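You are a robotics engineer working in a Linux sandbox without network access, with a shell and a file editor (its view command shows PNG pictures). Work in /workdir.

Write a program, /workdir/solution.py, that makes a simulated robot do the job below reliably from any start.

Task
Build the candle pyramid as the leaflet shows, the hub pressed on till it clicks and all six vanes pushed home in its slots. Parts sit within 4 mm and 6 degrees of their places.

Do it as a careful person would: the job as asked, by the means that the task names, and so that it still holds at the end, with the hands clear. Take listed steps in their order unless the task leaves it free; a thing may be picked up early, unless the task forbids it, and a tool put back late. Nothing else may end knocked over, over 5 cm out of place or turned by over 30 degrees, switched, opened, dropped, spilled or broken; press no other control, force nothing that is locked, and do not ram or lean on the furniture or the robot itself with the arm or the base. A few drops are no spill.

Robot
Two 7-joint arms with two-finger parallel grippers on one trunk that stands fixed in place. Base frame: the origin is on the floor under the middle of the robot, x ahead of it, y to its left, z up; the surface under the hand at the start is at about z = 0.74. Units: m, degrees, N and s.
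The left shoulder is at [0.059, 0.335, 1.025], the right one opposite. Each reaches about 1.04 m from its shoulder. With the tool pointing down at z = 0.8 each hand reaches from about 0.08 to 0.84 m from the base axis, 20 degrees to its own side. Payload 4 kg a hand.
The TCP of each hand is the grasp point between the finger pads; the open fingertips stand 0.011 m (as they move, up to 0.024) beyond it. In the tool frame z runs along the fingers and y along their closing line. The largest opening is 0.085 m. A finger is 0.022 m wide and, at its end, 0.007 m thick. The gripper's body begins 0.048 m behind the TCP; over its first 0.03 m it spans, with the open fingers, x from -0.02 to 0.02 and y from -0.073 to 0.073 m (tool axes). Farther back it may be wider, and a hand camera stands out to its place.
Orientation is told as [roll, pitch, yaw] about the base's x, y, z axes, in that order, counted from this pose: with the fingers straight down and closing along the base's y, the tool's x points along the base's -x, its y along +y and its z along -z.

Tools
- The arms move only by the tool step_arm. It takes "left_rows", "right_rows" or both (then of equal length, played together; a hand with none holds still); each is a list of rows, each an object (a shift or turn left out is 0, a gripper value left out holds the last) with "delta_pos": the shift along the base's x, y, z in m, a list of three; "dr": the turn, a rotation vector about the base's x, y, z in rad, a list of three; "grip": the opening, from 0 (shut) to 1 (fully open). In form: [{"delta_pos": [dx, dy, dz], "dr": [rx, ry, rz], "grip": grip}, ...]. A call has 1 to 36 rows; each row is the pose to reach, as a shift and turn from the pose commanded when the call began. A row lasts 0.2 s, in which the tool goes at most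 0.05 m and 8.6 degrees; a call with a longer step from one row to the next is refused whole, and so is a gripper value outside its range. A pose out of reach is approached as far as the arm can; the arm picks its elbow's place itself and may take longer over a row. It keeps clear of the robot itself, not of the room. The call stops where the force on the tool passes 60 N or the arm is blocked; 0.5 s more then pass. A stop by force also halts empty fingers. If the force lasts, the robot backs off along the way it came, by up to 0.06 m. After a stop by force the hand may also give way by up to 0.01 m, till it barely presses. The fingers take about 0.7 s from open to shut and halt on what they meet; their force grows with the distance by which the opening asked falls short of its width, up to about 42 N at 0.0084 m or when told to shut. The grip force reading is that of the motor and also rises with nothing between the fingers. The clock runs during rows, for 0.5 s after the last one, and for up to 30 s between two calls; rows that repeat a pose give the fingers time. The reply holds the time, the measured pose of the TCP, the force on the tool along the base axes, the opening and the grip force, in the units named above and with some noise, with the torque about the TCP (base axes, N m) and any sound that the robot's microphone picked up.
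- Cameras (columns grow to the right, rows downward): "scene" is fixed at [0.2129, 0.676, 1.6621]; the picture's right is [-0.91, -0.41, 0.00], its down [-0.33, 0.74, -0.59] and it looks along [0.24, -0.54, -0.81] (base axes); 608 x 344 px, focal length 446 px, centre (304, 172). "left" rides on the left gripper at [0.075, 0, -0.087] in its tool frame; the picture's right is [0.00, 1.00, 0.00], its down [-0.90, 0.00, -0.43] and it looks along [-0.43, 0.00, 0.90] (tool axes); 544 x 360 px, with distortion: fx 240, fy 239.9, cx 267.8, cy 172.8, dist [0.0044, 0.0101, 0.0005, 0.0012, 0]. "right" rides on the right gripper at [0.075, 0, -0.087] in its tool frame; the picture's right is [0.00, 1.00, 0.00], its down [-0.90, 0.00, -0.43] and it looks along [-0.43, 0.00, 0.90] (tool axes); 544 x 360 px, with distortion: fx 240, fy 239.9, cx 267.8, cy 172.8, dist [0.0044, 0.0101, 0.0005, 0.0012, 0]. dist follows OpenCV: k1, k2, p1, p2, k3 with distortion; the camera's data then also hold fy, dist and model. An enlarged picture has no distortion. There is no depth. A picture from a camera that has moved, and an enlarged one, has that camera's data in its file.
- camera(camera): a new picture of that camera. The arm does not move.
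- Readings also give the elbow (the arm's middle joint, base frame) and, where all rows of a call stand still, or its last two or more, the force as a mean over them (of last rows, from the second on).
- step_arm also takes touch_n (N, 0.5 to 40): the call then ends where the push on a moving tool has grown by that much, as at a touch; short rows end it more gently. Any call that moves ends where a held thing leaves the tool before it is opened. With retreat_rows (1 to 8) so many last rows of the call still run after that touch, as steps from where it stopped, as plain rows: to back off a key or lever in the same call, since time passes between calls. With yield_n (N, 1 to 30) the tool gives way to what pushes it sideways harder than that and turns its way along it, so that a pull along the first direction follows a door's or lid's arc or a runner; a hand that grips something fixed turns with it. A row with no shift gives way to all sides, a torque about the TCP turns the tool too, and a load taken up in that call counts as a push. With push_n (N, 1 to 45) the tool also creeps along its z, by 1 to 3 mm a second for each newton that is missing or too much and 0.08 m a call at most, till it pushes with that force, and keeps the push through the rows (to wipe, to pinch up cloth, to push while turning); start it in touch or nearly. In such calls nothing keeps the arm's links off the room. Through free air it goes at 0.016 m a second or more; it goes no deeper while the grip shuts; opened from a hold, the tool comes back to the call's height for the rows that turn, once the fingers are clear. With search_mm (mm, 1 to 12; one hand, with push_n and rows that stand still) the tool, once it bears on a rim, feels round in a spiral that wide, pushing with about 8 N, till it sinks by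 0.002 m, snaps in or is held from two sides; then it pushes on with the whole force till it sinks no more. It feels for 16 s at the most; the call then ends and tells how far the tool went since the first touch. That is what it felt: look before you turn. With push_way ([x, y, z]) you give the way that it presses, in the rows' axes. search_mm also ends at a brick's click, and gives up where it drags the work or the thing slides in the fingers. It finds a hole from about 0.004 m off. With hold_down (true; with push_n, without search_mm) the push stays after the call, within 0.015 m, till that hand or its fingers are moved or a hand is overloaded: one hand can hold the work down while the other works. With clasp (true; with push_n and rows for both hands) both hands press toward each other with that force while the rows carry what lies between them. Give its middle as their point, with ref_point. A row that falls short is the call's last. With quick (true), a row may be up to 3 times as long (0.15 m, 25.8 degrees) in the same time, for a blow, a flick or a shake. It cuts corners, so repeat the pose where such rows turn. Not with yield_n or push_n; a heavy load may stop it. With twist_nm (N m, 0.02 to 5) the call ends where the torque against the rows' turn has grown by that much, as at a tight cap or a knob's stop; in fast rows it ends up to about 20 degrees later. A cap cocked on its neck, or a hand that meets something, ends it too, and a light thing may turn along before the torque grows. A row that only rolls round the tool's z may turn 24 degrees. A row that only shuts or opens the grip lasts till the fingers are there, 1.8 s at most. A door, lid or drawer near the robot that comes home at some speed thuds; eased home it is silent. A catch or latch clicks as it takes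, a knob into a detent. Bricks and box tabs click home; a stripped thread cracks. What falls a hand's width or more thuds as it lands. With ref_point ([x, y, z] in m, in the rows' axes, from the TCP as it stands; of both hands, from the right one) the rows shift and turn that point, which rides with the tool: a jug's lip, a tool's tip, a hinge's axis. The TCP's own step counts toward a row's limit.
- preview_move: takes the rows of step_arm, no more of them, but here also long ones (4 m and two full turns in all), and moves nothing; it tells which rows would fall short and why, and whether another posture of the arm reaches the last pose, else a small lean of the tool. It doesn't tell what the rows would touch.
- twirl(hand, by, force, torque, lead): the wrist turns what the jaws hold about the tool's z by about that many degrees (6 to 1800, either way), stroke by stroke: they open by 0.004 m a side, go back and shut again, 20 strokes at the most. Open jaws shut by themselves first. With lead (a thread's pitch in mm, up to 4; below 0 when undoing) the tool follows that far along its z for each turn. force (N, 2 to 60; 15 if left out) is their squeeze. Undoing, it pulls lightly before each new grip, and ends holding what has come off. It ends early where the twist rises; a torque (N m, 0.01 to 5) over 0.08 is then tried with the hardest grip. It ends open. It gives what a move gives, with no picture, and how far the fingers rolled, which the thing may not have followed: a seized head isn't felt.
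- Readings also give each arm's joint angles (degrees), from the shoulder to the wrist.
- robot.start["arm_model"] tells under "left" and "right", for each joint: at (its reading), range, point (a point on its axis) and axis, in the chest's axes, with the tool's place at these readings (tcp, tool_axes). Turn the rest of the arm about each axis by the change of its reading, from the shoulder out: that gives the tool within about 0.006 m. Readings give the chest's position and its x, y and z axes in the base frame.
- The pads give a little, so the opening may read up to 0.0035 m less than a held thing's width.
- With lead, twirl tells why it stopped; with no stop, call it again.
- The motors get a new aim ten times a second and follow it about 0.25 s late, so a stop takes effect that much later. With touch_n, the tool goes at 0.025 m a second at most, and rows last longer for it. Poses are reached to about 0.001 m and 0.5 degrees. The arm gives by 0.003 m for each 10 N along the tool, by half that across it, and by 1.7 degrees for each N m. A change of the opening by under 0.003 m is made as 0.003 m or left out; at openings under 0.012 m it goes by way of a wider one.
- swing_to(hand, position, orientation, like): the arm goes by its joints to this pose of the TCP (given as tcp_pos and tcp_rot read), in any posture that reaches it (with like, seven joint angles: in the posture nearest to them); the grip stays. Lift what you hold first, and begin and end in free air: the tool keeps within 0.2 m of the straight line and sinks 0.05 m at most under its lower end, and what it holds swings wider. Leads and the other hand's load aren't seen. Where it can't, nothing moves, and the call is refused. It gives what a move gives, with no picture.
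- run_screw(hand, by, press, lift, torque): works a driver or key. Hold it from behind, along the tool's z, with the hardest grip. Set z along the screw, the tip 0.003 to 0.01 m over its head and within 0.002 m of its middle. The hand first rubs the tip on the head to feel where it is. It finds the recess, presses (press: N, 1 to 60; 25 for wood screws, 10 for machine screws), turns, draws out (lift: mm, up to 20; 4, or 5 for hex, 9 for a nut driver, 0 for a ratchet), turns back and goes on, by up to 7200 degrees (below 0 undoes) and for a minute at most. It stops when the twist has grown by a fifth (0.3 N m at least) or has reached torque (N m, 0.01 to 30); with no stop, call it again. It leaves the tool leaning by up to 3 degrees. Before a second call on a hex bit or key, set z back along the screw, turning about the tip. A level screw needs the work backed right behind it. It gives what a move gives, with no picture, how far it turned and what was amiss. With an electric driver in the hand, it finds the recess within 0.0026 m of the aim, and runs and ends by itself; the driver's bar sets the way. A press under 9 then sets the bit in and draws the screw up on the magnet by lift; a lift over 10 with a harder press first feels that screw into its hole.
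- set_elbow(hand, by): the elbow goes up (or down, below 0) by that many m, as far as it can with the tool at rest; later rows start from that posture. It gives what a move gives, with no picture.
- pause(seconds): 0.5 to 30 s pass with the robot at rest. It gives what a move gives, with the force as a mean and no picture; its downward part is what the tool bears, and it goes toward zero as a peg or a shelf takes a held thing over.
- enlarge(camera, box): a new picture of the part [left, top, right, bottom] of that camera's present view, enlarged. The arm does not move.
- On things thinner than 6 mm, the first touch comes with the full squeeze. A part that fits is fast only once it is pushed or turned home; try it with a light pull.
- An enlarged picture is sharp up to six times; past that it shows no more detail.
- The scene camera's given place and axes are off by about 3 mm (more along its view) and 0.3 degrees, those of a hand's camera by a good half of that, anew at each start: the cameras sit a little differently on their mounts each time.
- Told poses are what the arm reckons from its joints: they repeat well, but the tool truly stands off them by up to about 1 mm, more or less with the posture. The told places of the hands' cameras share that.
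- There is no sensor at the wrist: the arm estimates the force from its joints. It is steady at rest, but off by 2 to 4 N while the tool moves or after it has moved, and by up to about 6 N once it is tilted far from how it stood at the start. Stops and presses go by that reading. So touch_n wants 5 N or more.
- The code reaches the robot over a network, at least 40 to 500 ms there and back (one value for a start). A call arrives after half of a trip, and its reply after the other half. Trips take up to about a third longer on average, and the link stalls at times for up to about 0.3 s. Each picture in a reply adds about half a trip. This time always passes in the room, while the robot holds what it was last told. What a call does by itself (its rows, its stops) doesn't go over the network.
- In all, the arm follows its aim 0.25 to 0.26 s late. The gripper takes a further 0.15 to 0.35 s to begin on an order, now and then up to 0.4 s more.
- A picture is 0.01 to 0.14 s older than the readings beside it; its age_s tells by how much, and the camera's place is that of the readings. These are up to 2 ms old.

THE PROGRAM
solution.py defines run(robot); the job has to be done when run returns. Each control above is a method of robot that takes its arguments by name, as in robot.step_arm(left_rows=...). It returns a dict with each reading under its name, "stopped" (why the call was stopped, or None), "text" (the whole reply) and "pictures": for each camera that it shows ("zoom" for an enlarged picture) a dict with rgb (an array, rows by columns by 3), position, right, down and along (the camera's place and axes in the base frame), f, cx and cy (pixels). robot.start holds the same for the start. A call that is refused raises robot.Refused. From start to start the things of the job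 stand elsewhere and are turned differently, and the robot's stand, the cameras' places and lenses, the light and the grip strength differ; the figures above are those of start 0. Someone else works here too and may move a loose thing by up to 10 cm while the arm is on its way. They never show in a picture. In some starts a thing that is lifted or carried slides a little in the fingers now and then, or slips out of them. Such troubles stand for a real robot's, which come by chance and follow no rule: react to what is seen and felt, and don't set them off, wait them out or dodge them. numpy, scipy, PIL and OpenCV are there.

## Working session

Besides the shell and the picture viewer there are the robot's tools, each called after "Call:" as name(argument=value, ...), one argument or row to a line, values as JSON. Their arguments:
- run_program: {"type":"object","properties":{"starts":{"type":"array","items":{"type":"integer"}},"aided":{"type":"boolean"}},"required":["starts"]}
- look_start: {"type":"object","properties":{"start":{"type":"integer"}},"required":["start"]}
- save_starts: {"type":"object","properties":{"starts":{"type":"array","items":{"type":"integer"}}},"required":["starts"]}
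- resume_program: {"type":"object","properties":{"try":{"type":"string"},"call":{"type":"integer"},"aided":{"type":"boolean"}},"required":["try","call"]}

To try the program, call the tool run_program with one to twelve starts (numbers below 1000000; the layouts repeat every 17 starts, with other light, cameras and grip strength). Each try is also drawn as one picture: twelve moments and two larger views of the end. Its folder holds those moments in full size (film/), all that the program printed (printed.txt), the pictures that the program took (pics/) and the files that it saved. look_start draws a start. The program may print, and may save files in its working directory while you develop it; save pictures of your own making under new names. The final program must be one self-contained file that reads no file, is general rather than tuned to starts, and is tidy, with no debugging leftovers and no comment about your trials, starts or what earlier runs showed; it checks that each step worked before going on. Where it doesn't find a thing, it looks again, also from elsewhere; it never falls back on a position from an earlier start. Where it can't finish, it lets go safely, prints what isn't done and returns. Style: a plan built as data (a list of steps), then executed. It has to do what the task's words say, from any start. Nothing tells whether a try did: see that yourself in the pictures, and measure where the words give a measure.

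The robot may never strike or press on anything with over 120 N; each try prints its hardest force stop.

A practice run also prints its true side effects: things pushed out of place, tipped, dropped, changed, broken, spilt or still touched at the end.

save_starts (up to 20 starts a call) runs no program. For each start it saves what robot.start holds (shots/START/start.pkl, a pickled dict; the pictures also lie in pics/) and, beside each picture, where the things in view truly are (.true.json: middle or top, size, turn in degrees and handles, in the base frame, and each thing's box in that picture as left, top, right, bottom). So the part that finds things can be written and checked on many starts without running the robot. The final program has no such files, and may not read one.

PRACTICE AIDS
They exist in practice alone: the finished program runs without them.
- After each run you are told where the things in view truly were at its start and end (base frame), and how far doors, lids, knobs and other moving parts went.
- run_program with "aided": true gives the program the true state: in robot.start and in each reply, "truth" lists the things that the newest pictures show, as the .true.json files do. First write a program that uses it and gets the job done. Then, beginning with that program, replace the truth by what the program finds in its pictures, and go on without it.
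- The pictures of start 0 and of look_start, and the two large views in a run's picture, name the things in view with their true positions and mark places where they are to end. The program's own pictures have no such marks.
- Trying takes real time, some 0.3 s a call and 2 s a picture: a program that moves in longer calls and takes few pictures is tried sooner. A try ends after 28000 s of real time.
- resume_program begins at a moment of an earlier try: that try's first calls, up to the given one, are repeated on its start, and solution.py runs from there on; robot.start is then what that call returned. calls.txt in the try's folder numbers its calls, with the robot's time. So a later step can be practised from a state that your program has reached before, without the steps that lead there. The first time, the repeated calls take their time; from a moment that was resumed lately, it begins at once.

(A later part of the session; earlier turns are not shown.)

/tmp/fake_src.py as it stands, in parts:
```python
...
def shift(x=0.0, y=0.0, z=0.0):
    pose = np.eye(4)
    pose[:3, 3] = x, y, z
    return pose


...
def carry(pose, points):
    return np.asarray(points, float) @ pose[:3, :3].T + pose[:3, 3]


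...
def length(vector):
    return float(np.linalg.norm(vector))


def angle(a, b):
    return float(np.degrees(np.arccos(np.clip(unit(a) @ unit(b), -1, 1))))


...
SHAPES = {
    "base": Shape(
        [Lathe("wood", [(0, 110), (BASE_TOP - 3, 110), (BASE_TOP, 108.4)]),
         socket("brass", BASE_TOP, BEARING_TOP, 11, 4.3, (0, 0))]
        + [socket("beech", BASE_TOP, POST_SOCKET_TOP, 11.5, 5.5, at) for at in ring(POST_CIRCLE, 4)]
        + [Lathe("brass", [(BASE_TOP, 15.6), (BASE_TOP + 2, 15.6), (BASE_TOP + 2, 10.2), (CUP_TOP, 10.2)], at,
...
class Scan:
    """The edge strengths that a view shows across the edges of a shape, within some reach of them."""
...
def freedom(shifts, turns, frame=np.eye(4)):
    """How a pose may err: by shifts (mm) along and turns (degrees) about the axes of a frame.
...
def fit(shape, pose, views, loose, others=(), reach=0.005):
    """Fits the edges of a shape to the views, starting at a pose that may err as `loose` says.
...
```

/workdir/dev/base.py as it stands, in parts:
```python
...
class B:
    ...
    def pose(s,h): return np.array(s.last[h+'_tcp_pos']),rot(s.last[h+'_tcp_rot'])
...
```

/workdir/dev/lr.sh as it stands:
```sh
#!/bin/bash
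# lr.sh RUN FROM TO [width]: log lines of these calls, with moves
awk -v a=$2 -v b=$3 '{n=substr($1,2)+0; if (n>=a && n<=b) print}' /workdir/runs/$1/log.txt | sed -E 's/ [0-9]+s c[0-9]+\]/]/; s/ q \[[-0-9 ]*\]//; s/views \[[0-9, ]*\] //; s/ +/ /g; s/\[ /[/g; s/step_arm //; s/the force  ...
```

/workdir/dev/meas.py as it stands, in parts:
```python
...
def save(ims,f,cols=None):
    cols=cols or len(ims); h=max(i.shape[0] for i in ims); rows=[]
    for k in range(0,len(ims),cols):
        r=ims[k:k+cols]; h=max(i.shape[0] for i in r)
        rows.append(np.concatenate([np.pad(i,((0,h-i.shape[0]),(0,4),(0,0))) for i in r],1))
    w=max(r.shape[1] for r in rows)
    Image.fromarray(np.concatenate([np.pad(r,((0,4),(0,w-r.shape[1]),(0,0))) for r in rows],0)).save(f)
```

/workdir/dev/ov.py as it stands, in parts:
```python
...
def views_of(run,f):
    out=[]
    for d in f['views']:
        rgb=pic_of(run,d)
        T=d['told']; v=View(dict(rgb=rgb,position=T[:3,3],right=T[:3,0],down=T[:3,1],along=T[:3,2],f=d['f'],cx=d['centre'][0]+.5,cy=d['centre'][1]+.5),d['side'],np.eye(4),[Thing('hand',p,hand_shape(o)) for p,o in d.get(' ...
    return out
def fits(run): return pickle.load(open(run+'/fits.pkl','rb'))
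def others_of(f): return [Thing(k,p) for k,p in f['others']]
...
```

```bash
cd /workdir && dev/lr.sh 024_start26 243 265 190; grep -n "candle\|CUP" src/s2_shapes.py | head -12
```

```text
[243] find_in_hand[1] candle q 0.72 n 83 moved [0.97 -1.69 1.54] [1.63 1. -0.04] -> [557.78 -5.64 795.73] tilt 2.0@-55 yaw -73.9
[243] fit base q 0.46 n 587 moved [-0.1 0.23 -0.08] [0. -0. -0.05] -> [492.44 56.28 741.57] tilt 0.2@20 yaw 1.2
[244] . right 3 [0.5554 -0.0035 0.8352] [-0.2 -16.8 121.7] F [0.2 2.7 -0.3] w 0.0139 
[245] . right 2 [0.5565 -0.0042 0.8342] [-0.2 -16.8 121.7] F [0.2 3.0 0.3] w 0.0139 
[246] . right 2 [0.5558 -0.0025 0.835] [-0.2 -16.8 121.7] F [0.7 2.3 0.5] w 0.0139 
[247] . right 2 [0.5563 -0.0037 0.8338] [0.1 -17.2 121.1] F [0.4 3.3 0.6] w 0.0139 
[248] . right 10 {'touch_n': 8} [0.557 -0.0045 0.8228] [-0.1 -16.6 121.3] F [2.1 1.3 0.2] w 0.0139 stopped in row 7 (right hand): TOUCH
[248] touch candle [0.97 -1.22 8.44]
[249] . right 5 [0.5554 -0.0024 0.8507] [0.0 -16.8 121.3] F [-0.9 2.4 -1.1] w 0.0139 
[250] . right 3 [0.5563 -0.0034 0.8503] [0.0 -16.8 121.3] F [-0.9 2.6 -1.0] w 0.0139 
[252] . left 14 [0.5556 0.1799 0.8612] [-0.5 70.1 89.5] F [-3.6 0.6 -0.3] w 0.0272 
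[254] . left 14 [0.4537 0.4726 1.1771] [0.0 0.0 120.2] F [-2.4 0.3 0.1] w 0.0272 
[254] find_in_hand[1] candle q 0.66 n 108 moved [0.99 -0.83 0.58] [0.04 0.1 0.68] -> [558.26 -7.08 795.96] tilt 0.4@26 yaw -73.3
[254] fit base q 0.44 n 673 moved [-0.53 1.06 -0.07] [-0. 0.01 0.17] -> [491.91 57.34 741.5 ] tilt 0.2@20 yaw 1.4
[255] . right 3 [0.5544 -0.0015 0.8335] [0.0 -16.8 121.3] F [-1.1 3.6 -0.3] w 0.0139 
[256] . right 2 [0.5549 -0.0007 0.8338] [-0.5 -17.1 120.9] F [-0.8 3.5 -0.9] w 0.0139 
[257] . right 2 [0.5547 -0.0018 0.8337] [-0.4 -16.6 121.2] F [-1.0 3.1 -0.9] w 0.0139 
[258] . right 2 [0.5551 -0.0004 0.8335] [-0.3 -16.6 121.2] F [-0.8 3.2 -0.8] w 0.0139 
[259] . right 10 {'touch_n': 8} [0.556 -0.0029 0.8224] [-0.4 -16.7 120.9] F [1.8 2.6 0.0] w 0.0139 stopped in row 7 (right hand): TOUCH
[259] touch candle [1.31 -1.74 8.69]
[260] . right 8 {'push_n': 10 'search_mm': 3} [0.5537 -0.0073 0.8173] [0.4 -16.4 119.7] F [3.9 -4.8 7.5] w 0.0139 
[261] . right 8 {'push_n': 10} [0.5536 -0.0071 0.8173] [0.3 -16.4 120.4] F [3.4 -5.3 10.2] w 0.0139 
[261] pushed candle 10 [-1.09 -5.94 3.59] 
[262] . right 2 [0.5537 -0.0071 0.8173] [0.4 -16.5 119.6] F [2.3 -4.9 10.3] w 0.0139 
[263] . right 6 [0.5496 -0.0025 0.8435] [0.7 -16.9 120.0] F [-0.5 2.5 0.1] w 0.0139 
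[264] . right 3 [0.5542 -0.0013 0.849] [0.0 -16.8 120.7] F [-1.5 2.2 0.5] w 0.0139 
[265] find_in_hand[1] candle q 0.74 n 69 moved [-0.57 0.68 -0.22] [1.64 0.78 -0.2 ] -> [554.68 -2.61 794.45] tilt 1.9@-53 yaw -74.1
[265] fit base q 0.15 n 586 moved [-1.07 0.1 0.01] [-0.01 0. -0.52] -> [490.84 57.44 741.51] tilt 0.2@21 yaw 0.8
[265] TROUBLE the base is not where it was | in sight < <lambda> < bring < build_in < carry_out < work < run
[265] RECOVER False
24:BASE_TOP, BEARING_TOP, POST_SOCKET_TOP, CUP_TOP = 16.0, 36.0, 30.0, 34.0
25:POST_CIRCLE, CUP_CIRCLE, FIGURE_CIRCLE = 68.0, 89.0, 30.0
39:        + [Lathe("brass", [(BASE_TOP, 15.6), (BASE_TOP + 2, 15.6), (BASE_TOP + 2, 10.2), (CUP_TOP, 10.2)], at,
40:                 bores=[(CUP_TOP, 8.3)]) for at in ring(CUP_CIRCLE, 4, 45)]),
54:    "candle": Shape([Lathe("wax", [(0, 5.7), (1.7, 7), (63, 7), (70, 2.5)], smooth=(63,))]),
89:    + [("candle", shift(x * MM, -85 * MM, 0)) for x in POST_ROW],
95:RESTS = {"turntable": (0, 18, 36, 105), "tree": (0, 55, 78, 100), "skep": (0, 98), "post": (0, 90), "candle": (0, 90),
```

```bash
cd /workdir && dev/lr.sh 024_start26 231 243 190; cd dev; python3 ov.py 024_start26 253 254 2>&1 | tail -3
```

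```text
[231] . right 1 0.3764705882352941 [0.4914 0.0551 1.0013] [0.3 0.1 -133.7] F [-0.2 1.2 -0.5] w 0.032 
[232] . right 21 [0.4081 0.2082 1.0503] [-7.0 -19.0 124.7] F [0.4 2.7 -0.3] w 0.032 
[233] . right 10 [0.392 0.2372 0.8771] [-0.1 -24.2 104.4] F [0.1 1.7 -0.6] w 0.032 
[234] fit candle q 0.82 n 142 moved [0.09 -0.7 1.17] [-0.81 -0.05 0. ] -> [384.41 267.63 756.36] tilt 0.8@93 yaw -90.7
[235] . right 3 [0.3892 0.2489 0.8518] [0.1 -23.1 104.3] F [-0.7 3.6 -0.8] w 0.032 
[236] . right 4 {'touch_n': 10} [0.3857 0.2643 0.8132] [0.0 -23.1 104.3] F [-0.3 2.3 0.9] w 0.032 
[237] . right 1 0.0 [0.386 0.2644 0.8141] [0.0 -23.2 103.8] F [-0.1 2.4 0.6] w 0.0139 
[238] . right 6 [0.3857 0.2645 0.8489] [0.0 -23.1 103.8] F [0.3 2.9 -1.3] w 0.0139 
[239] . right 21 [0.5979 -0.0107 0.8633] [0.4 -23.9 106.2] F [0.5 3.4 -0.1] w 0.0139 
[240] . right 5 [0.5563 -0.0092 0.8519] [0.1 -24.3 105.8] F [-0.5 1.7 -1.1] w 0.0139 
[241] find_in_hand[1] candle q 0.65 n 81 moved [0.1 -1.66 0.74] [4.95 1.73 -0.21] -> [554.07 -3.67 795.69] tilt 5.6@-70 yaw -89.5
[241] fit base q 0.45 n 450 moved [0.81 0.25 0.27] [-0.02 0.01 0.19] -> [492.54 56.05 741.64] tilt 0.2@20 yaw 1.2
[242] . right 7 [0.558 -0.0052 0.8507] [-0.2 -18.8 121.4] F [-0.4 2.5 -0.4] w 0.0139 
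[243] find_in_hand[1] candle q 0.72 n 83 moved [0.97 -1.69 1.54] [1.63 1. -0.04] -> [557.78 -5.64 795.73] tilt 2.0@-55 yaw -73.9
[243] fit base q 0.46 n 587 moved [-0.1 0.23 -0.08] [0. -0. -0.05] -> [492.44 56.28 741.57] tilt 0.2@20 yaw 1.2
```

View /workdir/pics/m.png

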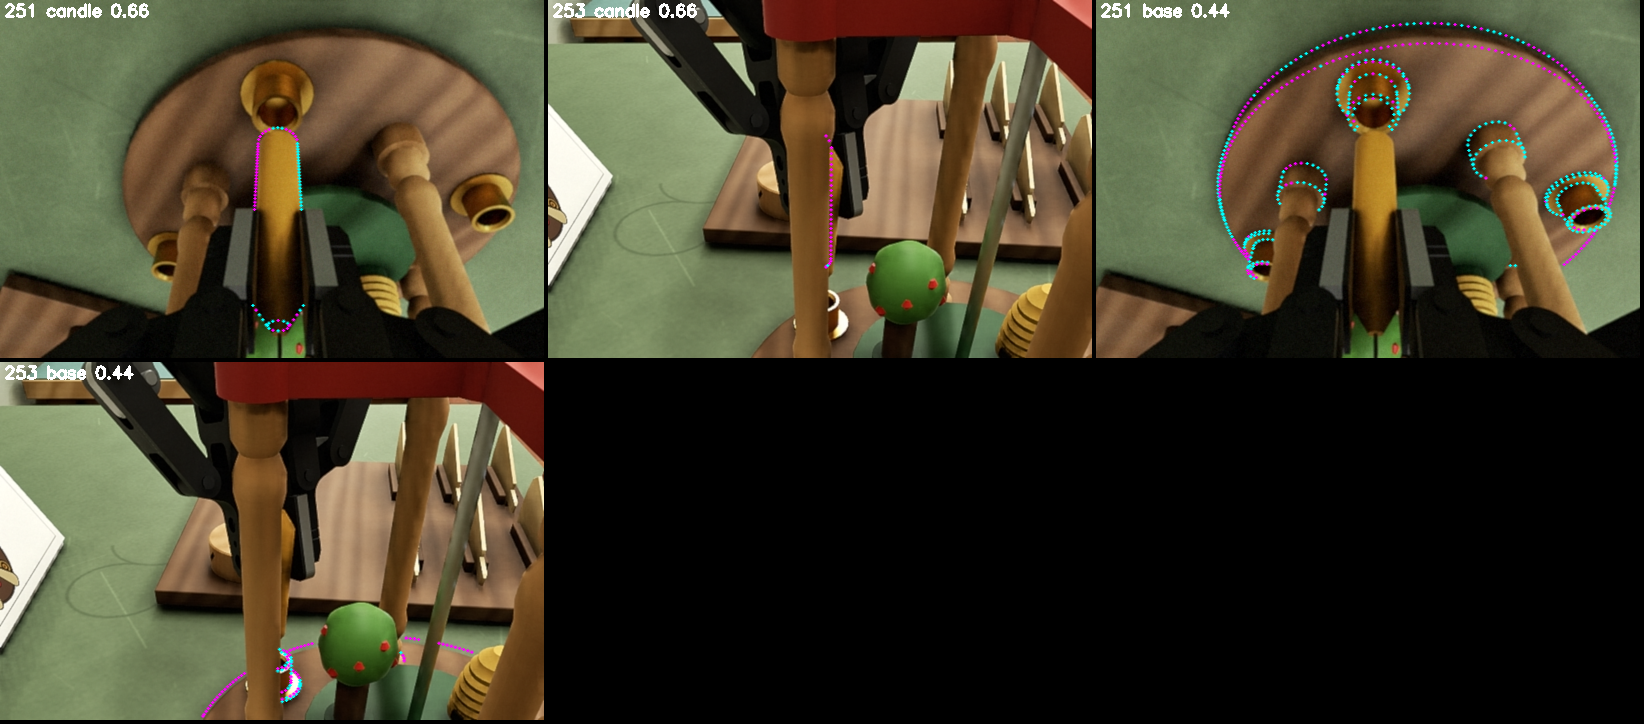

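```bash
cd /workdir && cat src/s3_fit.py | sed -n 1,150p
```

```text
# ---------------------------------------------------------------- measuring by edges

MOUNTING = [1.5, 1.5, 2.5], [0.2, 0.2, 0.2]
POSTURE_ERROR = 0.5 * MM


class Thing:
    """Something on the table: its kind, its pose, what carries it, and whether it has been built in."""

    def __init__(self, kind, pose, shape=None, host=None):
        self.kind, self.pose, self.shape, self.host = kind, pose, shape or SHAPES[kind], host
        self.built, self.sure = False, True

    def middle(self):
        return carry(self.pose, self.shape.middle)

    def corners(self):
        return carry(self.pose, self.shape.corners)


def camera_pose(picture):
    axes = np.column_stack([picture[name] for name in ("right", "down", "along")])
    return moved(np.eye(4), picture["position"], Rotation.from_matrix(axes).as_rotvec())


def hidden(points, eye, things):
    """Which of the points lie behind one of the things."""
    behind, sight = np.zeros(len(points), bool), unit(points - eye)
    for thing in things:
        offset = thing.middle() - eye
        near = ~behind & (offset @ offset - (sight @ offset) ** 2 < thing.shape.reach ** 2)
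        if near.any():
            back, skin = inverse(thing.pose), 4e-4 * (thing.kind == "hand")
            behind[near] = thing.shape.hides(carry(back, points[near] - sight[near] * 0.002), carry(back, eye), skin)
    return behind


class View:
    """An enlarged picture together with the camera that took it and the hands as they stood."""

    def __init__(self, picture, side, correction, hands):
        self.told = camera_pose(picture)
        self.camera = self.told @ correction
        self.f, self.centre = picture["f"], np.array([picture["cx"], picture["cy"]]) - 0.5
        self.rgb = np.asarray(picture["rgb"], np.uint8)
        self.size = np.array(self.rgb.shape[1::-1])
        self.side, self.hands = side, hands

    def project(self, points):
        """The pixels and the depths of points of the base frame."""
        local = (points - self.camera[:3, 3]) @ self.camera[:3, :3]
        depth = np.maximum(local[..., 2], 1e-3)
        return self.centre + self.f * local[..., :2] / depth[..., None], depth

    def on_level(self, pixels, z):
        """Where the rays of the pixels meet a level."""
        rays = np.c_[(pixels - self.centre) / self.f, np.ones(len(pixels))] @ self.camera[:3, :3].T
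        return self.camera[:3, 3] + rays * ((z - self.camera[2, 3]) / np.minimum(rays[:, 2:], -1e-3))

    def contains(self, pixels, border):
        return np.all((pixels >= border) & (pixels <= self.size - 1 - border), axis=-1)


def sample(image, pixels):
    flat = pixels.reshape(-1, pixels.shape[-2], 2).astype(np.float32)
    values = cv2.remap(image, flat, None, cv2.INTER_LINEAR, borderMode=cv2.BORDER_REPLICATE)
    return values.reshape(pixels.shape[:-1] + image.shape[2:])


class Scan:
    """The edge strengths that a view shows across the edges of a shape, within some reach of them."""

    STEPS = 16

    def __init__(self, view, shape, pose, others, reach):
        eye = carry(inverse(pose), view.camera[:3, 3])
        pixel = length(eye - shape.middle) / view.f
        local, tangents = shape.edges(eye, max(5 * pixel, shape.reach / 45))
        points, tangents = carry(pose, local), tangents @ pose[:3, :3].T
        pixels, depth = view.project(points)
        along = view.project(points + 1e-4 * tangents)[0] - pixels
        keep = view.contains(pixels, 3) & (np.linalg.norm(along, axis=1) * depth / view.f > 2e-5)
        keep[keep] = ~hidden(points[keep], view.camera[:3, 3], [*view.hands, *others])
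        self.points, self.pixels, depth, along = points[keep], pixels[keep], depth[keep], unit(along[keep])
        self.across = along[:, ::-1] * [-1, 1]
        flat = (self.pixels - view.centre) / view.f
        self.normals = np.c_[self.across, -np.sum(self.across * flat, axis=1)] @ view.camera[:3, :3].T
        stride = np.maximum(reach / self.STEPS * view.f / depth, 0.4)
        self.step = stride * depth / view.f
        self.strength = np.zeros((len(depth), 2 * self.STEPS + 1), np.float32)
        if len(depth):
            blur = max(0.8, 0.6 * float(np.median(stride)))
            image = cv2.GaussianBlur(np.log(view.rgb.astype(np.float32) + 25), (0, 0), blur)
            offsets = np.arange(-self.STEPS, self.STEPS + 1) * stride[:, None]
            line = self.pixels[:, None] + offsets[..., None] * self.across[:, None]
            half = (blur * self.across)[:, None]
            change = sum(sample(image, line + k * along[:, None] + half) - sample(image, line + k * along[:, None] - half)
                         for k in (-2, 0, 2)) / 3
            grey = change.mean(axis=2, keepdims=True)
            self.strength = np.sqrt(grey[..., 0] ** 2 + 4 * np.mean((change - grey) ** 2, axis=2))
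            self.strength *= view.contains(line, 1)

    def peaks(self):
        """For each step of each line the offset of the edge that is there, and its worth from 0 to 1."""
        before, here, after = self.strength[:, :-2], self.strength[:, 1:-1], self.strength[:, 2:]
        fine = 0.5 * (before - after) / np.minimum(before - 2 * here + after, -1e-9)
        offsets = (np.arange(1 - self.STEPS, self.STEPS) + np.clip(fine, -0.5, 0.5)) * self.step[:, None]
        worth = np.maximum(here - 0.025, 0)
        return offsets, np.where((here >= before) & (here > after), worth / (worth + 0.08), 0)


class Match:
    """The result of a fit: the pose, the share of its edges that were seen, and how sure it is."""

    def __init__(self, pose, quality, count, covariance):
        self.pose, self.quality, self.count, self.covariance = pose, quality, count, covariance


def freedom(shifts, turns, frame=np.eye(4)):
    """How a pose may err: by shifts (mm) along and turns (degrees) about the axes of a frame.

    The columns are the twists about the base's origin for one standard deviation of each.
    """
    axes, origin = frame[:3, :3], frame[:3, 3]
    sliding = np.r_[axes * np.array(shifts) * MM, np.zeros((3, 3))]
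    turning = np.r_[np.cross(origin, axes.T).T, axes] * np.radians(turns)
    return np.c_[sliding, turning]


def twisted(pose, twist, centre):
    """The pose after a twist about the base's origin, carried out about a point near the thing."""
    return shift(*(centre + twist[:3] + np.cross(twist[3:], centre))) @ spin(twist[3:]) @ shift(*-centre) @ pose


def best_guess(scans, slopes, rng):
    """The errors, in standard deviations, that put the most edges of a model on edges of the pictures."""
    offsets, worth = (np.concatenate(part) for part in zip(*(scan.peaks() for scan in scans)))
    step = np.concatenate([scan.step for scan in scans])
    chosen = rng.permutation(len(step))[:260]
    offsets, worth, step, slopes = offsets[chosen], worth[chosen], step[chosen], slopes[chosen]
    grid = np.arange(-4 * Scan.STEPS, 4 * Scan.STEPS + 1) / 2
    apart = (grid[None, :, None] - (offsets / step[:, None])[:, None]).astype(np.float32) ** 2
    rows, tries = np.arange(len(step)), rng.normal(size=(900, slopes.shape[1])) * 1.3
    for width in (2.5, 1.8, 1.3, 1.0, 0.7):
        table = np.max(worth[:, None].astype(np.float32) * np.exp(-apart / (2 * width ** 2)), axis=2)
        index = np.clip(np.rint(2 * (tries @ slopes.T) / step + 4 * Scan.STEPS), 0, len(grid) - 1).astype(int)
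        score = table[rows, index].mean(axis=1) - 0.002 * np.sum(tries ** 2, axis=1)
        elite = tries[np.argsort(-score)[:40]]
```

```bash
cd /workdir && for k in candle post; do for s in 26 28 29 30 33 35; do echo -n "$k $s: "; grep "find_in_hand.* $k \|touch $k" runs/024_start$s/log.txt | sed -E 's/.*find_in_hand.* q ([0-9.]+) n.*moved \[ *([-0-9.]+) +([-0-9.]+) +([-0-9.]+) *\].*tilt ([0-9.]+)@.*/t\5 z\4/; s/.*touch.*\[.* ([-0-9.]+) *\]/=>\1;/' | tr '\n' ' ' | cut -c1-260; echo; done; done
```

```text
candle 26: t5.6 z0.74 t2.0 z1.54 =>8.44; t0.4 z0.58 =>8.69; t1.9 z-0.22 t0.7 z0.02 =>9.11; t0.8 z1.38 =>11.66; t2.4 z-1.61 t0.8 z0.75 =>8.53; t0.5 z-0.16 =>8.6; t3.6 z3.08 t0.8 z1.07 =>2.62; t0.8 z0.23 =>-0.77; t4.1 z1.93 t0.7 z0.25 =>2.52; 

candle 28: t1.6 z0.31 =>0.78; t2.7 z0.15 =>0.2; t0.7 z0.14 =>-0.58; t3.3 z2.72 =>2.33; 

candle 29: t3.5 z2.29 =>1.32; t1.2 z-0.83 =>0.3; t2.5 z2.01 =>1.62; t0.6 z0.5 =>-0.88; 

candle 30: t3.7 z0.59 =>2.08; t2.3 z1.33 =>1.94; t4.9 z2.65 t0.4 z0.21 =>4.53; t0.8 z-0.37 =>2.92; t4.4 z0.52 t0.6 z0.11 =>6.54; t0.5 z0.7 =>2.41; 

candle 33: t2.3 z0.85 =>0.13; t3.6 z1.2 =>1.72; t3.3 z1.85 =>1.34; t3.0 z2.11 =>1.56; 

candle 35: t3.4 z1.02 =>0.68; t1.8 z1.84 =>2.18; t2.3 z1.39 =>1.37; t2.7 z0.34 =>6.25; t2.8 z-1.97 =>-0.82; 

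post 26: t0.4 z1.24 =>-0.2; t0.3 z2.23 =>1.1; t0.7 z0.5 =>-0.78; t0.6 z-0.82 =>-2.59; 

post 28: t0.2 z1.43 =>0.8; t0.5 z-0.04 =>0.72; t0.9 z1.8 =>1.16; t0.6 z-1.06 =>-1.53; 

post 29: t9.0 z0.57 =>0.21; t0.6 z1.43 =>0.05; t0.4 z2.02 =>1.04; t0.1 z0.26 =>-1.16; 

post 30: t0.2 z0.77 =>0.64; t1.5 z-0.02 =>12.93; t0.9 z-0.99 =>-1.09; t0.5 z0.25 =>0.01; t0.4 z-0.54 =>-0.36; 

post 33: t0.2 z1.33 =>0.64; t0.3 z0.85 =>0.62; t0.3 z0.84 =>-0.06; t0.4 z-0.92 =>-1.35; 

post 35: t0.8 z-0.34 =>-0.03; t0.2 z1.2 =>1.99; t0.1 z-1.42 =>-0.83; t0.7 z-0.53 =>-0.23; 
```

```bash
cd /workdir && sed -n 150,224p src/s3_fit.py; grep -n "fits.pkl" -B14 -A6 dev/wrap.py | head -70; cat dev/ov.py
```

```text
        elite = tries[np.argsort(-score)[:40]]
        spread = elite[rng.integers(40, size=600)] - elite[rng.integers(40, size=600)]
        tries = np.r_[elite, elite[rng.integers(12, size=600)] + 0.5 * spread]
    return elite[0]


def edge_equations(scans, slopes, error, width):
    """The distance from each model edge to its likeliest picture edge, with a weight."""
    offsets, worth = (np.concatenate(part) for part in zip(*(scan.peaks() for scan in scans)))
    step = np.concatenate([scan.step for scan in scans])
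    width = np.maximum(width, 1.5 * step)
    misses = offsets - (slopes @ error)[:, None]
    likely = worth / (1 + (misses / width[:, None]) ** 2) ** 2
    rows, best = np.arange(len(step)), likely.argmax(axis=1)
    return misses[rows, best], likely[rows, best], width


def fit(shape, pose, views, loose, others=(), reach=0.005):
    """Fits the edges of a shape to the views, starting at a pose that may err as `loose` says.

    Among several views each may be off a little by itself, as the arm's posture makes it.
    """
    count, start, centre = loose.shape[1], pose, carry(pose, shape.middle)
    own = np.split(np.eye(3 * len(views)) * POSTURE_ERROR * (len(views) > 1), len(views))
    total, rng = np.zeros(count + 3 * len(views)), np.random.default_rng(0)
    for stage, span in enumerate([reach] * (reach > 0.0035) + [min(reach, 0.003), 0.0012]):
        scans = [Scan(view, shape, moved(pose, off @ total[count:]), others, span) for view, off in zip(views, own)]
        slopes = np.concatenate([np.c_[np.c_[scan.normals, np.cross(scan.points, scan.normals)] @ loose, scan.normals @ off]
                                 for scan, off in zip(scans, own)])
        if len(slopes) < 15:
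            return Match(start, 0.0, len(slopes), loose @ loose.T)
        error = np.zeros_like(total)
        if stage == 0:
            error[:count] = best_guess(scans, slopes[:, :count], rng)
        for width in span * np.array([0.25, 0.25, 0.18, 0.18, 0.14, 0.14]):
            misses, weights, widths = edge_equations(scans, slopes, error, width)
            trust = weights / widths ** 2 * min(1.0, 60 / len(slopes))
            information = slopes.T @ (slopes * trust[:, None]) + np.eye(len(total))
            error += np.linalg.solve(information, slopes.T @ (trust * misses) - (total + error))
        total += error
        pose = twisted(start, loose @ total[:count], centre)
    covariance = loose @ np.linalg.inv(information)[:count, :count] @ loose.T
    return Match(pose, float(np.mean(np.minimum(weights / 0.5, 1))), len(slopes), covariance)


def mounting_errors(base, views):
    """The base's pose and each camera's error on its mount, from views of the base per hand."""
    errors = {side: np.eye(4) for side in views}
    for reach in (0.007, 0.003):
        information, pull = np.eye(6 + 6 * len(views)), np.zeros(6 + 6 * len(views))
        standing = freedom([5, 5, 1], [0.1, 0.1, 2], base)
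        for k, side in enumerate(views):
            own = slice(6 + 6 * k, 12 + 6 * k)
            so_far = np.concatenate(between(np.eye(4), errors[side]))
            pull[own] = -so_far / np.diag(freedom(*MOUNTING))
            for view in views[side]:
                view.camera = view.told @ errors[side]
                match = fit(SHAPES["base"], base, [view], freedom([2.5] * 3, [0.6, 0.6, 1], base), reach=reach)
                if match.quality > 0.3:
                    by, rotation = between(base, match.pose)
                    slopes = np.zeros((6, len(pull)))
                    slopes[:, :6] = standing
                    slopes[:, own] = -freedom(*MOUNTING, view.camera)
                    posture = freedom([0.3] * 3, [0.03] * 3, view.camera)
                    trust = slopes.T @ np.linalg.inv(match.covariance + posture @ posture.T)
                    information += trust @ slopes
                    pull += trust @ np.r_[by - np.cross(rotation, base[:3, 3]), rotation]
        solution = np.linalg.solve(information, pull).reshape(-1, 6)
        base = twisted(base, standing @ solution[0], base[:3, 3])
        for side, error in zip(views, solution[1:]):
            errors[side] = errors[side] @ moved(np.eye(4), *np.split(freedom(*MOUNTING) @ error, 2))
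    for side in views:
        for view in views[side]:
            view.camera = view.told @ errors[side]
    return base, errors
72-Builder.carry_out = _logged_step
73-class _Proxy:
74-    def __init__(s, robot, start): s._r, s.start = robot, start
75-    def __getattr__(s, n): return getattr(s._r, n)
76-_run = run
77-def run(robot):
78-    global PLAN
79-    _S['start'] = _S['last'] = robot.start
80-    if RESUME:
81-        st = pickle.load(open(RESUME, 'rb')); _S['start'] = st['start']; _S['calls'] = st['call']; _S['last'] = st['reading']
82-        robot = _Proxy(robot, st['start']); Cell.survey = lambda self: _restore(self, st)
83-    try: _run(robot)
84-    except SystemExit: pass
85-    except Exception: note(traceback.format_exc()); print(traceback.format_exc().splitlines()[-1][-150:])
86:    finally: pickle.dump(_S['fits'], open('fits.pkl', 'wb')); note('END')
87-def _wrapmany(name):
88-    f = getattr(Builder, name)
89-    def g(self, *a, **k):
90-        _S['many'] = []
91-        try: return f(self, *a, **k)
92-        finally:
"""ov.py RUN [calls or kinds...]: overlays of logged fits -> pics/m.png"""
from lib import *
from PIL import Image
_ix={}
def pic_of(run,d):
    if run not in _ix:
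        F=sorted(glob.glob(run+'/pics/*_zoom.json'),key=lambda f:int(os.path.basename(f).split('_')[0])); J=[json.load(open(f)) for f in F]
        _ix[run]=F,np.array([[*(np.array(j['position'])*1e4),j['f'],j['cx'],j['cy']] for j in J])
    F,A=_ix[run]; k=np.abs(A-[*(d['told'][:3,3]*1e4),d['f'],*(d['centre']+.5)]).sum(1).argmin()
    return np.array(Image.open(F[k][:-4]+'png').convert('RGB'))
def views_of(run,f):
    out=[]
    for d in f['views']:
        rgb=pic_of(run,d)
        T=d['told']; v=View(dict(rgb=rgb,position=T[:3,3],right=T[:3,0],down=T[:3,1],along=T[:3,2],f=d['f'],cx=d['centre'][0]+.5,cy=d['centre'][1]+.5),d['side'],np.eye(4),[Thing('hand',p,hand_shape(o)) for p,o in d.get('hands') or [(d['tool'],d['opening'])]]); v.camera=d['camera']; v.n=d['n']; out.append(v)
    return out
def fits(run): return pickle.load(open(run+'/fits.pkl','rb'))
def others_of(f): return [Thing(k,p) for k,p in f['others']]
if __name__=='__main__':
    run='/workdir/runs/'+sys.argv[1]; ims=[]; cols=3
    for f in fits(run):
        if (str(f['call']) in sys.argv[2:] or f['kind'] in sys.argv[2:]) and len(f['views'])<=4:
            for v in views_of(run,f):
                im=draw(v,[(SHAPES[f['kind']],f['pose'])],others_of(f)); cv2.putText(im,f"{v.n} {f['kind']} {f['q']:.2f}",(4,16),0,0.55,(255,255,255),2); ims.append(im)
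    save(ims[:16],'/workdir/pics/m.png',3 if len(ims)<10 else 4)
```

```bash
cd /workdir/dev && sed -n 1,72p wrap.py | cut -c1-260; sed -n 87,140p wrap.py | cut -c1-260
```

```text
# ================= dev wrapper
import pickle, time, os, traceback
np.set_printoptions(precision=2, suppress=True, linewidth=200)
_T0 = time.process_time(); _S = dict(calls=0, t=0.0, views=0, fits=[], robot=None)
def note(*a):
    with open('log.txt', 'a') as f: print(f"[{_S['calls']} {_S['t']:.0f}s c{time.process_time()-_T0:.0f}]", *a, file=f)
def show(T): return f"{T[:3,3]*1000} tilt {angle(T[:3,2],UP):.1f}@{heading(T[:3,2]):.0f} yaw {heading(T[:3,0]):.1f}"
def _kind(shape): return next((k for k, v in SHAPES.items() if v is shape), '?')
_call = Cell.call
def _logged_call(self, name, **a):
    _S['calls'] += 1
    r = _call(self, name, **a); _S['t'] = r.get('time', _S['t']); _S['last'] = {**_S['last'], **{k: v for k, v in r.items() if 'times;' not in k and 'stopped in' not in k}}
    if name != 'enlarge':
        sides = [s for s in ('left', 'right') if s + '_rows' in a or a.get('hand') == s]
        opts = {k: v for k, v in a.items() if not k.endswith('_rows') and k not in ('position', 'orientation', 'like', 'push_way')}
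        snd = [l for l in r['text'].splitlines() if any(w in l.lower() for w in ('heard', 'felt', 'search'))]
        for s in sides:
            rows = a.get(s + '_rows', [])
            note('.', name, s, len(rows), rows[0].get('grip', '') if rows else '', opts or '', r[s + '_tcp_pos'], r[s + '_tcp_rot'], 'F', r[s + '_ft_force'], 'w', r[s + '_gripper_width'], 'q', np.round(r[s + '_joint angles']).astype(int), (r['stopped'] or '')[
    return r
Cell.call = _logged_call
_look = Cell.look
def _logged_look(self, arm, points=None):
    v = _look(self, arm, points)
    for h, a in zip(v.hands, self.arms): h.opening = a.opening
    v.n = _S['calls']; v.truth = _S['last'].get('truth'); return v
Cell.look = _logged_look
def _keep(tag, kind, start, m, views, others):
    by, ro = between(start, m.pose); c = SHAPES[kind].middle
    note(tag, kind, 'q %.2f n %d' % (m.quality, m.count), 'views', [v.n for v in views], 'moved', (carry(m.pose, c) - carry(start, c)) * 1000, np.degrees(ro), '->', show(m.pose))
    _S['fits'].append(dict(tag=tag, kind=kind, start=start, pose=m.pose, q=m.quality, call=_S['calls'], others=[(t.kind, t.pose) for t in others if t.kind in SHAPES],
        views=[dict(n=v.n, side=v.side, camera=v.camera, told=v.told, f=v.f, centre=v.centre, hands=[(h.pose, h.opening) for h in v.hands]) for v in views]))
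_depth = [0]
def _wrapfit(name):
    f = globals()[name]
    def g(*a, **k):
        _depth[0] += 1
        try: m = f(*a, **k)
        finally: _depth[0] -= 1
        if not _depth[0]:
            if name == 'fit' and _S.get('many') is not None: _S['many'].append((a, m))
            elif name == 'fit': _keep(name, _kind(a[0]), a[1], m, a[2], a[4] if len(a) > 4 else ())
            elif name == 'identify': _keep(name, a[0], a[1][0], m, a[2], a[3])
            elif name == 'fit_turned': _keep(name, a[0], a[1], m, a[2], a[4])
            else: note(name, show(m[0]), {s: np.r_[e[:3, 3] * 1000, np.degrees(between(np.eye(4), e)[1])] for s, e in m[1].items()})
        return m
    globals()[name] = g
for _n in ('fit', 'identify', 'fit_turned', 'mounting_errors'): _wrapfit(_n)
_search = search
def search(kind, *a):
    r = _search(kind, *a); note('search', kind, len(r), *([show(r[0])] if r else [])); return r
_Trouble_init = Trouble.__init__
def _trouble(self, *a): Exception.__init__(self, *a); note('TROUBLE', *a, '| in', ' < '.join(x.name for x in traceback.extract_stack()[-2::-1] if x.name not in ('g', '_logged_step', '_logged_call'))[:60])
Trouble.__init__ = _trouble
def _state(b):
    ix = lambda t: b.things.index(t) if t in b.things else None
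    return dict(start=_S['start'], room=b.room.__dict__, call=_S['calls'], things=[dict(kind=t.kind, pose=t.pose, host=ix(t.host), built=t.built, sure=t.sure) for t in b.things],
                arms=[dict(held=ix(a.held), grip=a.grip, width=a.width, camera_error=a.camera_error) for a in b.arms], reading={k: v for k, v in _S['last'].items() if k not in ('pictures', 'truth')})
def _restore(b, st):
    b.room = Room.__new__(Room); b.room.__dict__ = st.get('room') or dict(gains=st['gains'], corner=np.array([.24, -.675])); b.things = [Thing(t['kind'], t['pose']) for t in st['things']]
    for t, d in zip(b.things, st['things']): t.host, t.built, t.sure = None if d['host'] is None else b.things[d['host']], d['built'], d['sure']
    for a, d in zip(b.arms, st['arms']):
        a.held, a.grip, a.width, a.camera_error = None if d['held'] is None else b.things[d['held']], d['grip'], d['width'], d['camera_error']; a.read(st['reading'])
    b.surveyed = True; b.overviews = 1
_carry_out = Builder.carry_out
def _logged_step(self, step):
    pickle.dump(_state(self), open(f"state_{_S['calls']}.pkl", 'wb')); note('===== STEP', step.kind)
    if step.kind == STOP_AT: raise SystemExit
    return _carry_out(self, step)
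Builder.carry_out = _logged_step
def _wrapmany(name):
    f = getattr(Builder, name)
    def g(self, *a, **k):
        _S['many'] = []
        try: return f(self, *a, **k)
        finally:
            many, _S['many'] = _S['many'], None
            if name == 'gauge_rotor' and many: many = many[1:] or many
            if many:
                x, m = max(many, key=lambda p: p[1].quality); _keep(f'{name}[{len(many)}]', _kind(x[0]) if _kind(x[0]) != '?' else 'hub', many[0][0][1], m, x[2], x[4])
    setattr(Builder, name, g)
for _n in ('find_in_hand', 'gauge_rotor'): _wrapmany(_n)
_grasp = Builder.grasp
def _logged_grasp(self, arm, part, grasp):
    note('GRASP', arm.side, part.kind, show(part.pose), 'lean %.0f' % angle((part.pose @ grasp.pose)[:3, 2], -UP), 'vs axis %.0f' % angle(grasp.pose[:3, 2], -UP), 'cost %.1f room %.0f' % (grasp.cost, grasp.room * 1000)); return _grasp(self, arm, part, grasp)
Builder.grasp = _logged_grasp
_recover = Builder.recover
def _logged_recover(self, let_down):
    pickle.dump(_state(self), open(f"state_{_S['calls']}.pkl", 'wb')); note('RECOVER', let_down); return _recover(self, let_down)
Builder.recover = _logged_recover
```

```bash
cd /workdir/dev && cat > h1.py <<'EOF'
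from ov import *
import collections, multiprocessing as mp
def one(s):
    run=f'/workdir/runs/024_start{s}'; out=[]; last=None
    for f in fits(run):
        if f['tag'].startswith('find_in_hand') and f['kind']!='vane' and not (last and last['tag'].startswith('find_in_hand')) and fresh:
            V=views_of(run,f); tool=min((h.pose for h in V[0].hands),key=lambda p:length(p[:3,3]-carry(f['start'],SHAPES[f['kind']].middle)))
            pads=tool@shift(0,0,0.012); O=others_of(f); r=[]
            for sh,tu in (([2.5,.5,2.5],[1.5,4,2]),([1,.4,1],[.7,.6,1]),([.5,.3,.5],[.3,.2,.5])):
                m=fit(SHAPES[f['kind']],f['start'],V,freedom(sh,tu,pads),O,0.007 if sh[0]>2 else 0.004)
                tip=(m.pose-f['start'])[:3,3]*1000
                r.append('q%.2f sw%4.1f tip %4.1f z%4.1f'%(m.quality,angle(m.pose[:3,2],f['start'][:3,2]),length(tip[:2]),tip[2]))
            out.append((f['kind'],s,f['call'],len(V),' | '.join(r))); fresh=False
        if f['tag']=='fit' and f['kind'] in('candle','post','tree','skep','cross','hub','turntable') and length(f['pose'][:2,3]-base[:2,3])>0.12: fresh=True
        if f['kind']=='base': base=f['pose']
        elif last is None: base=np.eye(4); fresh=False
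        last=f
    return out
with mp.Pool(2) as p:
    R=sorted(x for o in p.map(one,[26,28,30,33]) for x in o)
for x in R: print(*x)
EOF
python3 h1.py 2>&1 | tail -60
```

```text
candle 26 241 1 q0.65 sw 5.2 tip  1.7 z 0.9 | q0.51 sw 0.7 tip  1.6 z 0.4 | q0.36 sw 0.2 tip  0.4 z 0.6
candle 26 341 1 q0.68 sw 3.6 tip  0.2 z 3.2 | q0.64 sw 0.5 tip  1.0 z 0.9 | q0.57 sw 0.0 tip  0.4 z 0.2
candle 26 375 1 q0.69 sw 0.9 tip  1.3 z 0.2 | q0.69 sw 0.8 tip  1.2 z 0.1 | q0.65 sw 0.6 tip  1.0 z 0.1
candle 26 397 1 q0.75 sw 4.0 tip  0.7 z 2.0 | q0.69 sw 0.4 tip  1.1 z-0.3 | q0.68 sw 0.3 tip  0.9 z-0.5
candle 28 295 1 q0.62 sw 1.7 tip  1.1 z 0.3 | q0.59 sw 0.5 tip  0.8 z 0.2 | q0.56 sw 0.3 tip  0.7 z 0.1
candle 28 315 1 q0.61 sw 2.6 tip  1.1 z 0.2 | q0.62 sw 0.6 tip  1.8 z-0.8 | q0.51 sw 0.2 tip  0.3 z 0.7
candle 28 335 1 q0.63 sw 0.8 tip  2.7 z 0.1 | q0.65 sw 0.7 tip  1.8 z 0.7 | q0.22 sw 0.1 tip  0.1 z-0.0
candle 28 356 1 q0.80 sw 3.3 tip  2.5 z 2.8 | q0.59 sw 0.5 tip  1.2 z 0.4 | q0.62 sw 0.2 tip  1.1 z 0.0
candle 30 250 1 q0.70 sw 3.6 tip  1.1 z 0.7 | q0.61 sw 0.7 tip  0.9 z 0.5 | q0.55 sw 0.0 tip  0.0 z 0.3
candle 30 271 1 q0.62 sw 2.2 tip  0.7 z 1.4 | q0.50 sw 0.5 tip  0.3 z-0.1 | q0.43 sw 0.1 tip  0.2 z-0.0
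candle 30 292 1 q0.77 sw 4.9 tip  2.5 z 2.8 | q0.59 sw 0.3 tip  0.9 z 0.4 | q0.58 sw 0.3 tip  0.7 z 0.4
candle 30 330 1 q0.72 sw 4.1 tip  1.4 z 0.6 | q0.61 sw 0.7 tip  1.4 z 0.3 | q0.52 sw 0.2 tip  0.9 z 0.5
candle 33 231 1 q0.66 sw 2.6 tip  0.6 z 0.9 | q0.61 sw 0.4 tip  1.2 z-0.2 | q0.59 sw 0.2 tip  0.9 z-0.1
candle 33 252 1 q0.78 sw 3.4 tip  1.0 z 1.3 | q0.61 sw 1.0 tip  1.0 z-0.2 | q0.57 sw 0.4 tip  0.7 z 0.3
candle 33 273 1 q0.81 sw 3.6 tip  2.9 z 1.9 | q0.64 sw 0.3 tip  1.3 z 0.5 | q0.48 sw 0.1 tip  0.6 z 0.6
candle 33 294 1 q0.75 sw 3.0 tip  1.9 z 2.2 | q0.57 sw 0.6 tip  1.2 z 0.0 | q0.55 sw 0.4 tip  1.0 z 0.2
cross 26 219 1 q0.48 sw 0.7 tip  1.3 z-0.9 | q0.44 sw 0.3 tip  1.0 z-0.7 | q0.36 sw 0.1 tip  0.6 z-0.3
cross 28 274 1 q0.55 sw 0.2 tip  1.0 z-1.3 | q0.55 sw 0.3 tip  1.0 z-0.9 | q0.42 sw 0.1 tip  0.6 z-0.5
cross 30 228 1 q0.71 sw 0.4 tip  0.7 z-3.2 | q0.71 sw 0.5 tip  0.7 z-3.0 | q0.30 sw 0.1 tip  0.6 z-0.7
cross 33 209 1 q0.67 sw 0.3 tip  0.2 z-0.5 | q0.67 sw 0.2 tip  0.1 z-0.5 | q0.65 sw 0.1 tip  0.1 z-0.4
hub 26 429 1 q0.74 sw 0.3 tip  1.2 z-0.2 | q0.74 sw 0.2 tip  1.2 z-0.2 | q0.72 sw 0.1 tip  1.1 z-0.1
hub 28 401 1 q0.78 sw 0.1 tip  0.6 z 0.1 | q0.77 sw 0.1 tip  0.6 z 0.1 | q0.75 sw 0.0 tip  0.6 z 0.1
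hub 30 373 1 q0.88 sw 0.3 tip  0.2 z 0.0 | q0.87 sw 0.3 tip  0.2 z 0.0 | q0.87 sw 0.2 tip  0.2 z 0.0
hub 33 357 1 q0.86 sw 0.1 tip  0.5 z-0.2 | q0.86 sw 0.1 tip  0.5 z-0.2 | q0.85 sw 0.0 tip  0.5 z-0.2
post 26 137 1 q0.52 sw 0.6 tip  2.9 z 1.2 | q0.49 sw 0.7 tip  2.4 z 0.4 | q0.47 sw 0.2 tip  0.9 z-0.2
post 26 158 1 q0.56 sw 0.1 tip  1.1 z 2.2 | q0.56 sw 0.4 tip  0.8 z 0.9 | q0.49 sw 0.1 tip  0.3 z 0.2
post 26 178 1 q0.57 sw 0.2 tip  1.0 z 0.5 | q0.56 sw 0.2 tip  0.8 z 0.4 | q0.55 sw 0.1 tip  0.4 z 0.2
post 26 198 1 q0.62 sw 0.6 tip  0.8 z-0.8 | q0.58 sw 0.2 tip  0.8 z 0.2 | q0.47 sw 0.2 tip  0.8 z 0.0
post 28 193 1 q0.52 sw 0.3 tip  1.5 z 1.4 | q0.47 sw 0.2 tip  1.2 z 0.1 | q0.44 sw 0.1 tip  0.6 z-0.0
post 28 213 1 q0.54 sw 0.3 tip  1.9 z-0.0 | q0.51 sw 0.2 tip  1.7 z-1.2 | q0.44 sw 0.2 tip  1.0 z-0.3
post 28 232 1 q0.41 sw 0.7 tip  2.2 z 1.8 | q0.39 sw 0.3 tip  0.6 z 0.9 | q0.33 sw 0.1 tip  0.5 z 0.1
post 28 252 1 q0.51 sw 0.7 tip  1.3 z-1.1 | q0.50 sw 0.3 tip  0.9 z-0.5 | q0.49 sw 0.2 tip  0.4 z-0.3
post 30 137 1 q0.44 sw 0.3 tip  2.3 z 0.8 | q0.40 sw 0.5 tip  1.9 z-0.1 | q0.32 sw 0.1 tip  0.5 z-0.1
post 30 155 1 q0.44 sw 1.2 tip  4.2 z 0.0 | q0.41 sw 0.2 tip  0.7 z 0.0 | q0.40 sw 0.1 tip  0.5 z-0.1
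post 30 186 1 q0.49 sw 0.3 tip  0.8 z 0.3 | q0.49 sw 0.2 tip  0.6 z 0.2 | q0.46 sw 0.1 tip  0.5 z 0.1
post 30 206 1 q0.46 sw 0.2 tip  0.8 z-0.5 | q0.46 sw 0.2 tip  0.7 z-0.4 | q0.41 sw 0.1 tip  0.4 z-0.3
post 33 132 1 q0.58 sw 0.2 tip  1.4 z 1.3 | q0.54 sw 0.3 tip  1.2 z 0.4 | q0.46 sw 0.1 tip  0.7 z-0.1
post 33 153 1 q0.51 sw 0.1 tip  0.8 z 0.8 | q0.49 sw 0.1 tip  0.9 z 0.5 | q0.49 sw 0.2 tip  0.8 z 0.2
post 33 170 1 q0.51 sw 0.2 tip  1.6 z 0.8 | q0.47 sw 0.3 tip  1.6 z 0.3 | q0.42 sw 0.3 tip  1.5 z 0.1
post 33 188 1 q0.61 sw 0.2 tip  0.6 z-0.9 | q0.59 sw 0.1 tip  0.4 z-0.4 | q0.57 sw 0.1 tip  0.3 z-0.1
skep 26 116 1 q0.71 sw 1.9 tip  1.2 z 0.9 | q0.57 sw 0.8 tip  1.1 z-0.2 | q0.40 sw 0.0 tip  1.0 z-0.4
skep 28 116 1 q0.58 sw 1.8 tip  0.9 z 0.0 | q0.52 sw 0.9 tip  0.9 z-0.1 | q0.46 sw 0.4 tip  0.7 z-0.2
skep 28 142 1 q0.70 sw 1.5 tip  1.0 z 0.1 | q0.64 sw 0.7 tip  0.6 z-0.0 | q0.61 sw 0.2 tip  0.4 z-0.2
skep 28 171 1 q0.63 sw 5.1 tip  5.1 z-1.5 | q0.23 sw 0.6 tip  0.4 z-2.5 | q0.26 sw 0.1 tip  0.2 z-0.6
skep 30 117 1 q0.67 sw 0.2 tip  0.4 z 0.3 | q0.67 sw 0.1 tip  0.4 z 0.3 | q0.66 sw 0.0 tip  0.3 z 0.3
skep 33 113 1 q0.62 sw 0.3 tip  2.8 z-0.5 | q0.50 sw 0.3 tip  1.5 z 0.6 | q0.40 sw 0.1 tip  0.9 z 0.9
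tree 26 87 1 q0.58 sw 0.7 tip  0.3 z-0.5 | q0.56 sw 0.1 tip  0.3 z-0.3 | q0.55 sw 0.1 tip  0.3 z-0.3
tree 28 87 1 q0.54 sw 1.2 tip  1.6 z 0.4 | q0.43 sw 0.9 tip  1.9 z 0.3 | q0.31 sw 0.3 tip  0.5 z 0.3
tree 30 88 1 q0.47 sw 0.9 tip  0.5 z 0.2 | q0.44 sw 0.4 tip  0.2 z 0.2 | q0.41 sw 0.1 tip  0.3 z 0.2
tree 33 84 1 q0.65 sw 0.6 tip  1.2 z-0.5 | q0.64 sw 0.5 tip  1.2 z-0.4 | q0.64 sw 0.3 tip  1.1 z-0.4
turntable 26 56 2 q0.66 sw 0.3 tip  0.5 z 1.2 | q0.65 sw 0.2 tip  0.4 z 0.7 | q0.63 sw 0.1 tip  0.3 z 0.3
turntable 28 56 2 q0.69 sw 0.1 tip  0.5 z 0.8 | q0.68 sw 0.1 tip  0.5 z 0.6 | q0.67 sw 0.1 tip  0.4 z 0.3
turntable 30 58 2 q0.68 sw 0.2 tip  0.8 z 0.5 | q0.67 sw 0.2 tip  0.8 z 0.3 | q0.66 sw 0.2 tip  0.7 z 0.1
turntable 33 55 2 q0.73 sw 0.4 tip  1.8 z-0.3 | q0.73 sw 0.4 tip  1.6 z-0.1 | q0.75 sw 0.2 tip  1.2 z 0.0
```

```bash
cd /workdir/dev && cat > h2.py <<'EOF'
from ov import *
ims=[]
for s,c in ((28,356),(33,273),(30,292),(26,241)):
    run=f'/workdir/runs/024_start{s}'
    f=next(f for f in fits(run) if f['call']==c and f['kind']=='candle')
    V=views_of(run,f); tool=min((h.pose for h in V[0].hands),key=lambda p:length(p[:3,3]-carry(f['start'],SHAPES[f['kind']].middle)))
    m=fit(SHAPES['candle'],f['start'],V,freedom([1,.4,1],[.7,.6,1],tool@shift(0,0,.012)),others_of(f),0.004)
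    v=V[0]; im=v.rgb.copy(); sc=Scan(v,SHAPES['candle'],m.pose,others_of(f),0.001)
    lo=np.maximum(sc.pixels.min(0).astype(int)-25,0); hi=sc.pixels.max(0).astype(int)+25
    im=cv2.resize(im[lo[1]:hi[1],lo[0]:hi[0]],None,fx=4,fy=4,interpolation=cv2.INTER_CUBIC)
    for p in sc.pixels: cv2.circle(im,tuple(np.rint((p-lo+.5)*4-.5).astype(int)),1,(0,255,255),-1)
    ims.append(im)
H=max(i.shape[0] for i in ims); Image.fromarray(np.hstack([np.pad(i,((0,H-i.shape[0]),(0,4),(0,0))) for i in ims])).save('/workdir/pics/m.png')
EOF
python3 h2.py
```

```text
(no output)
```

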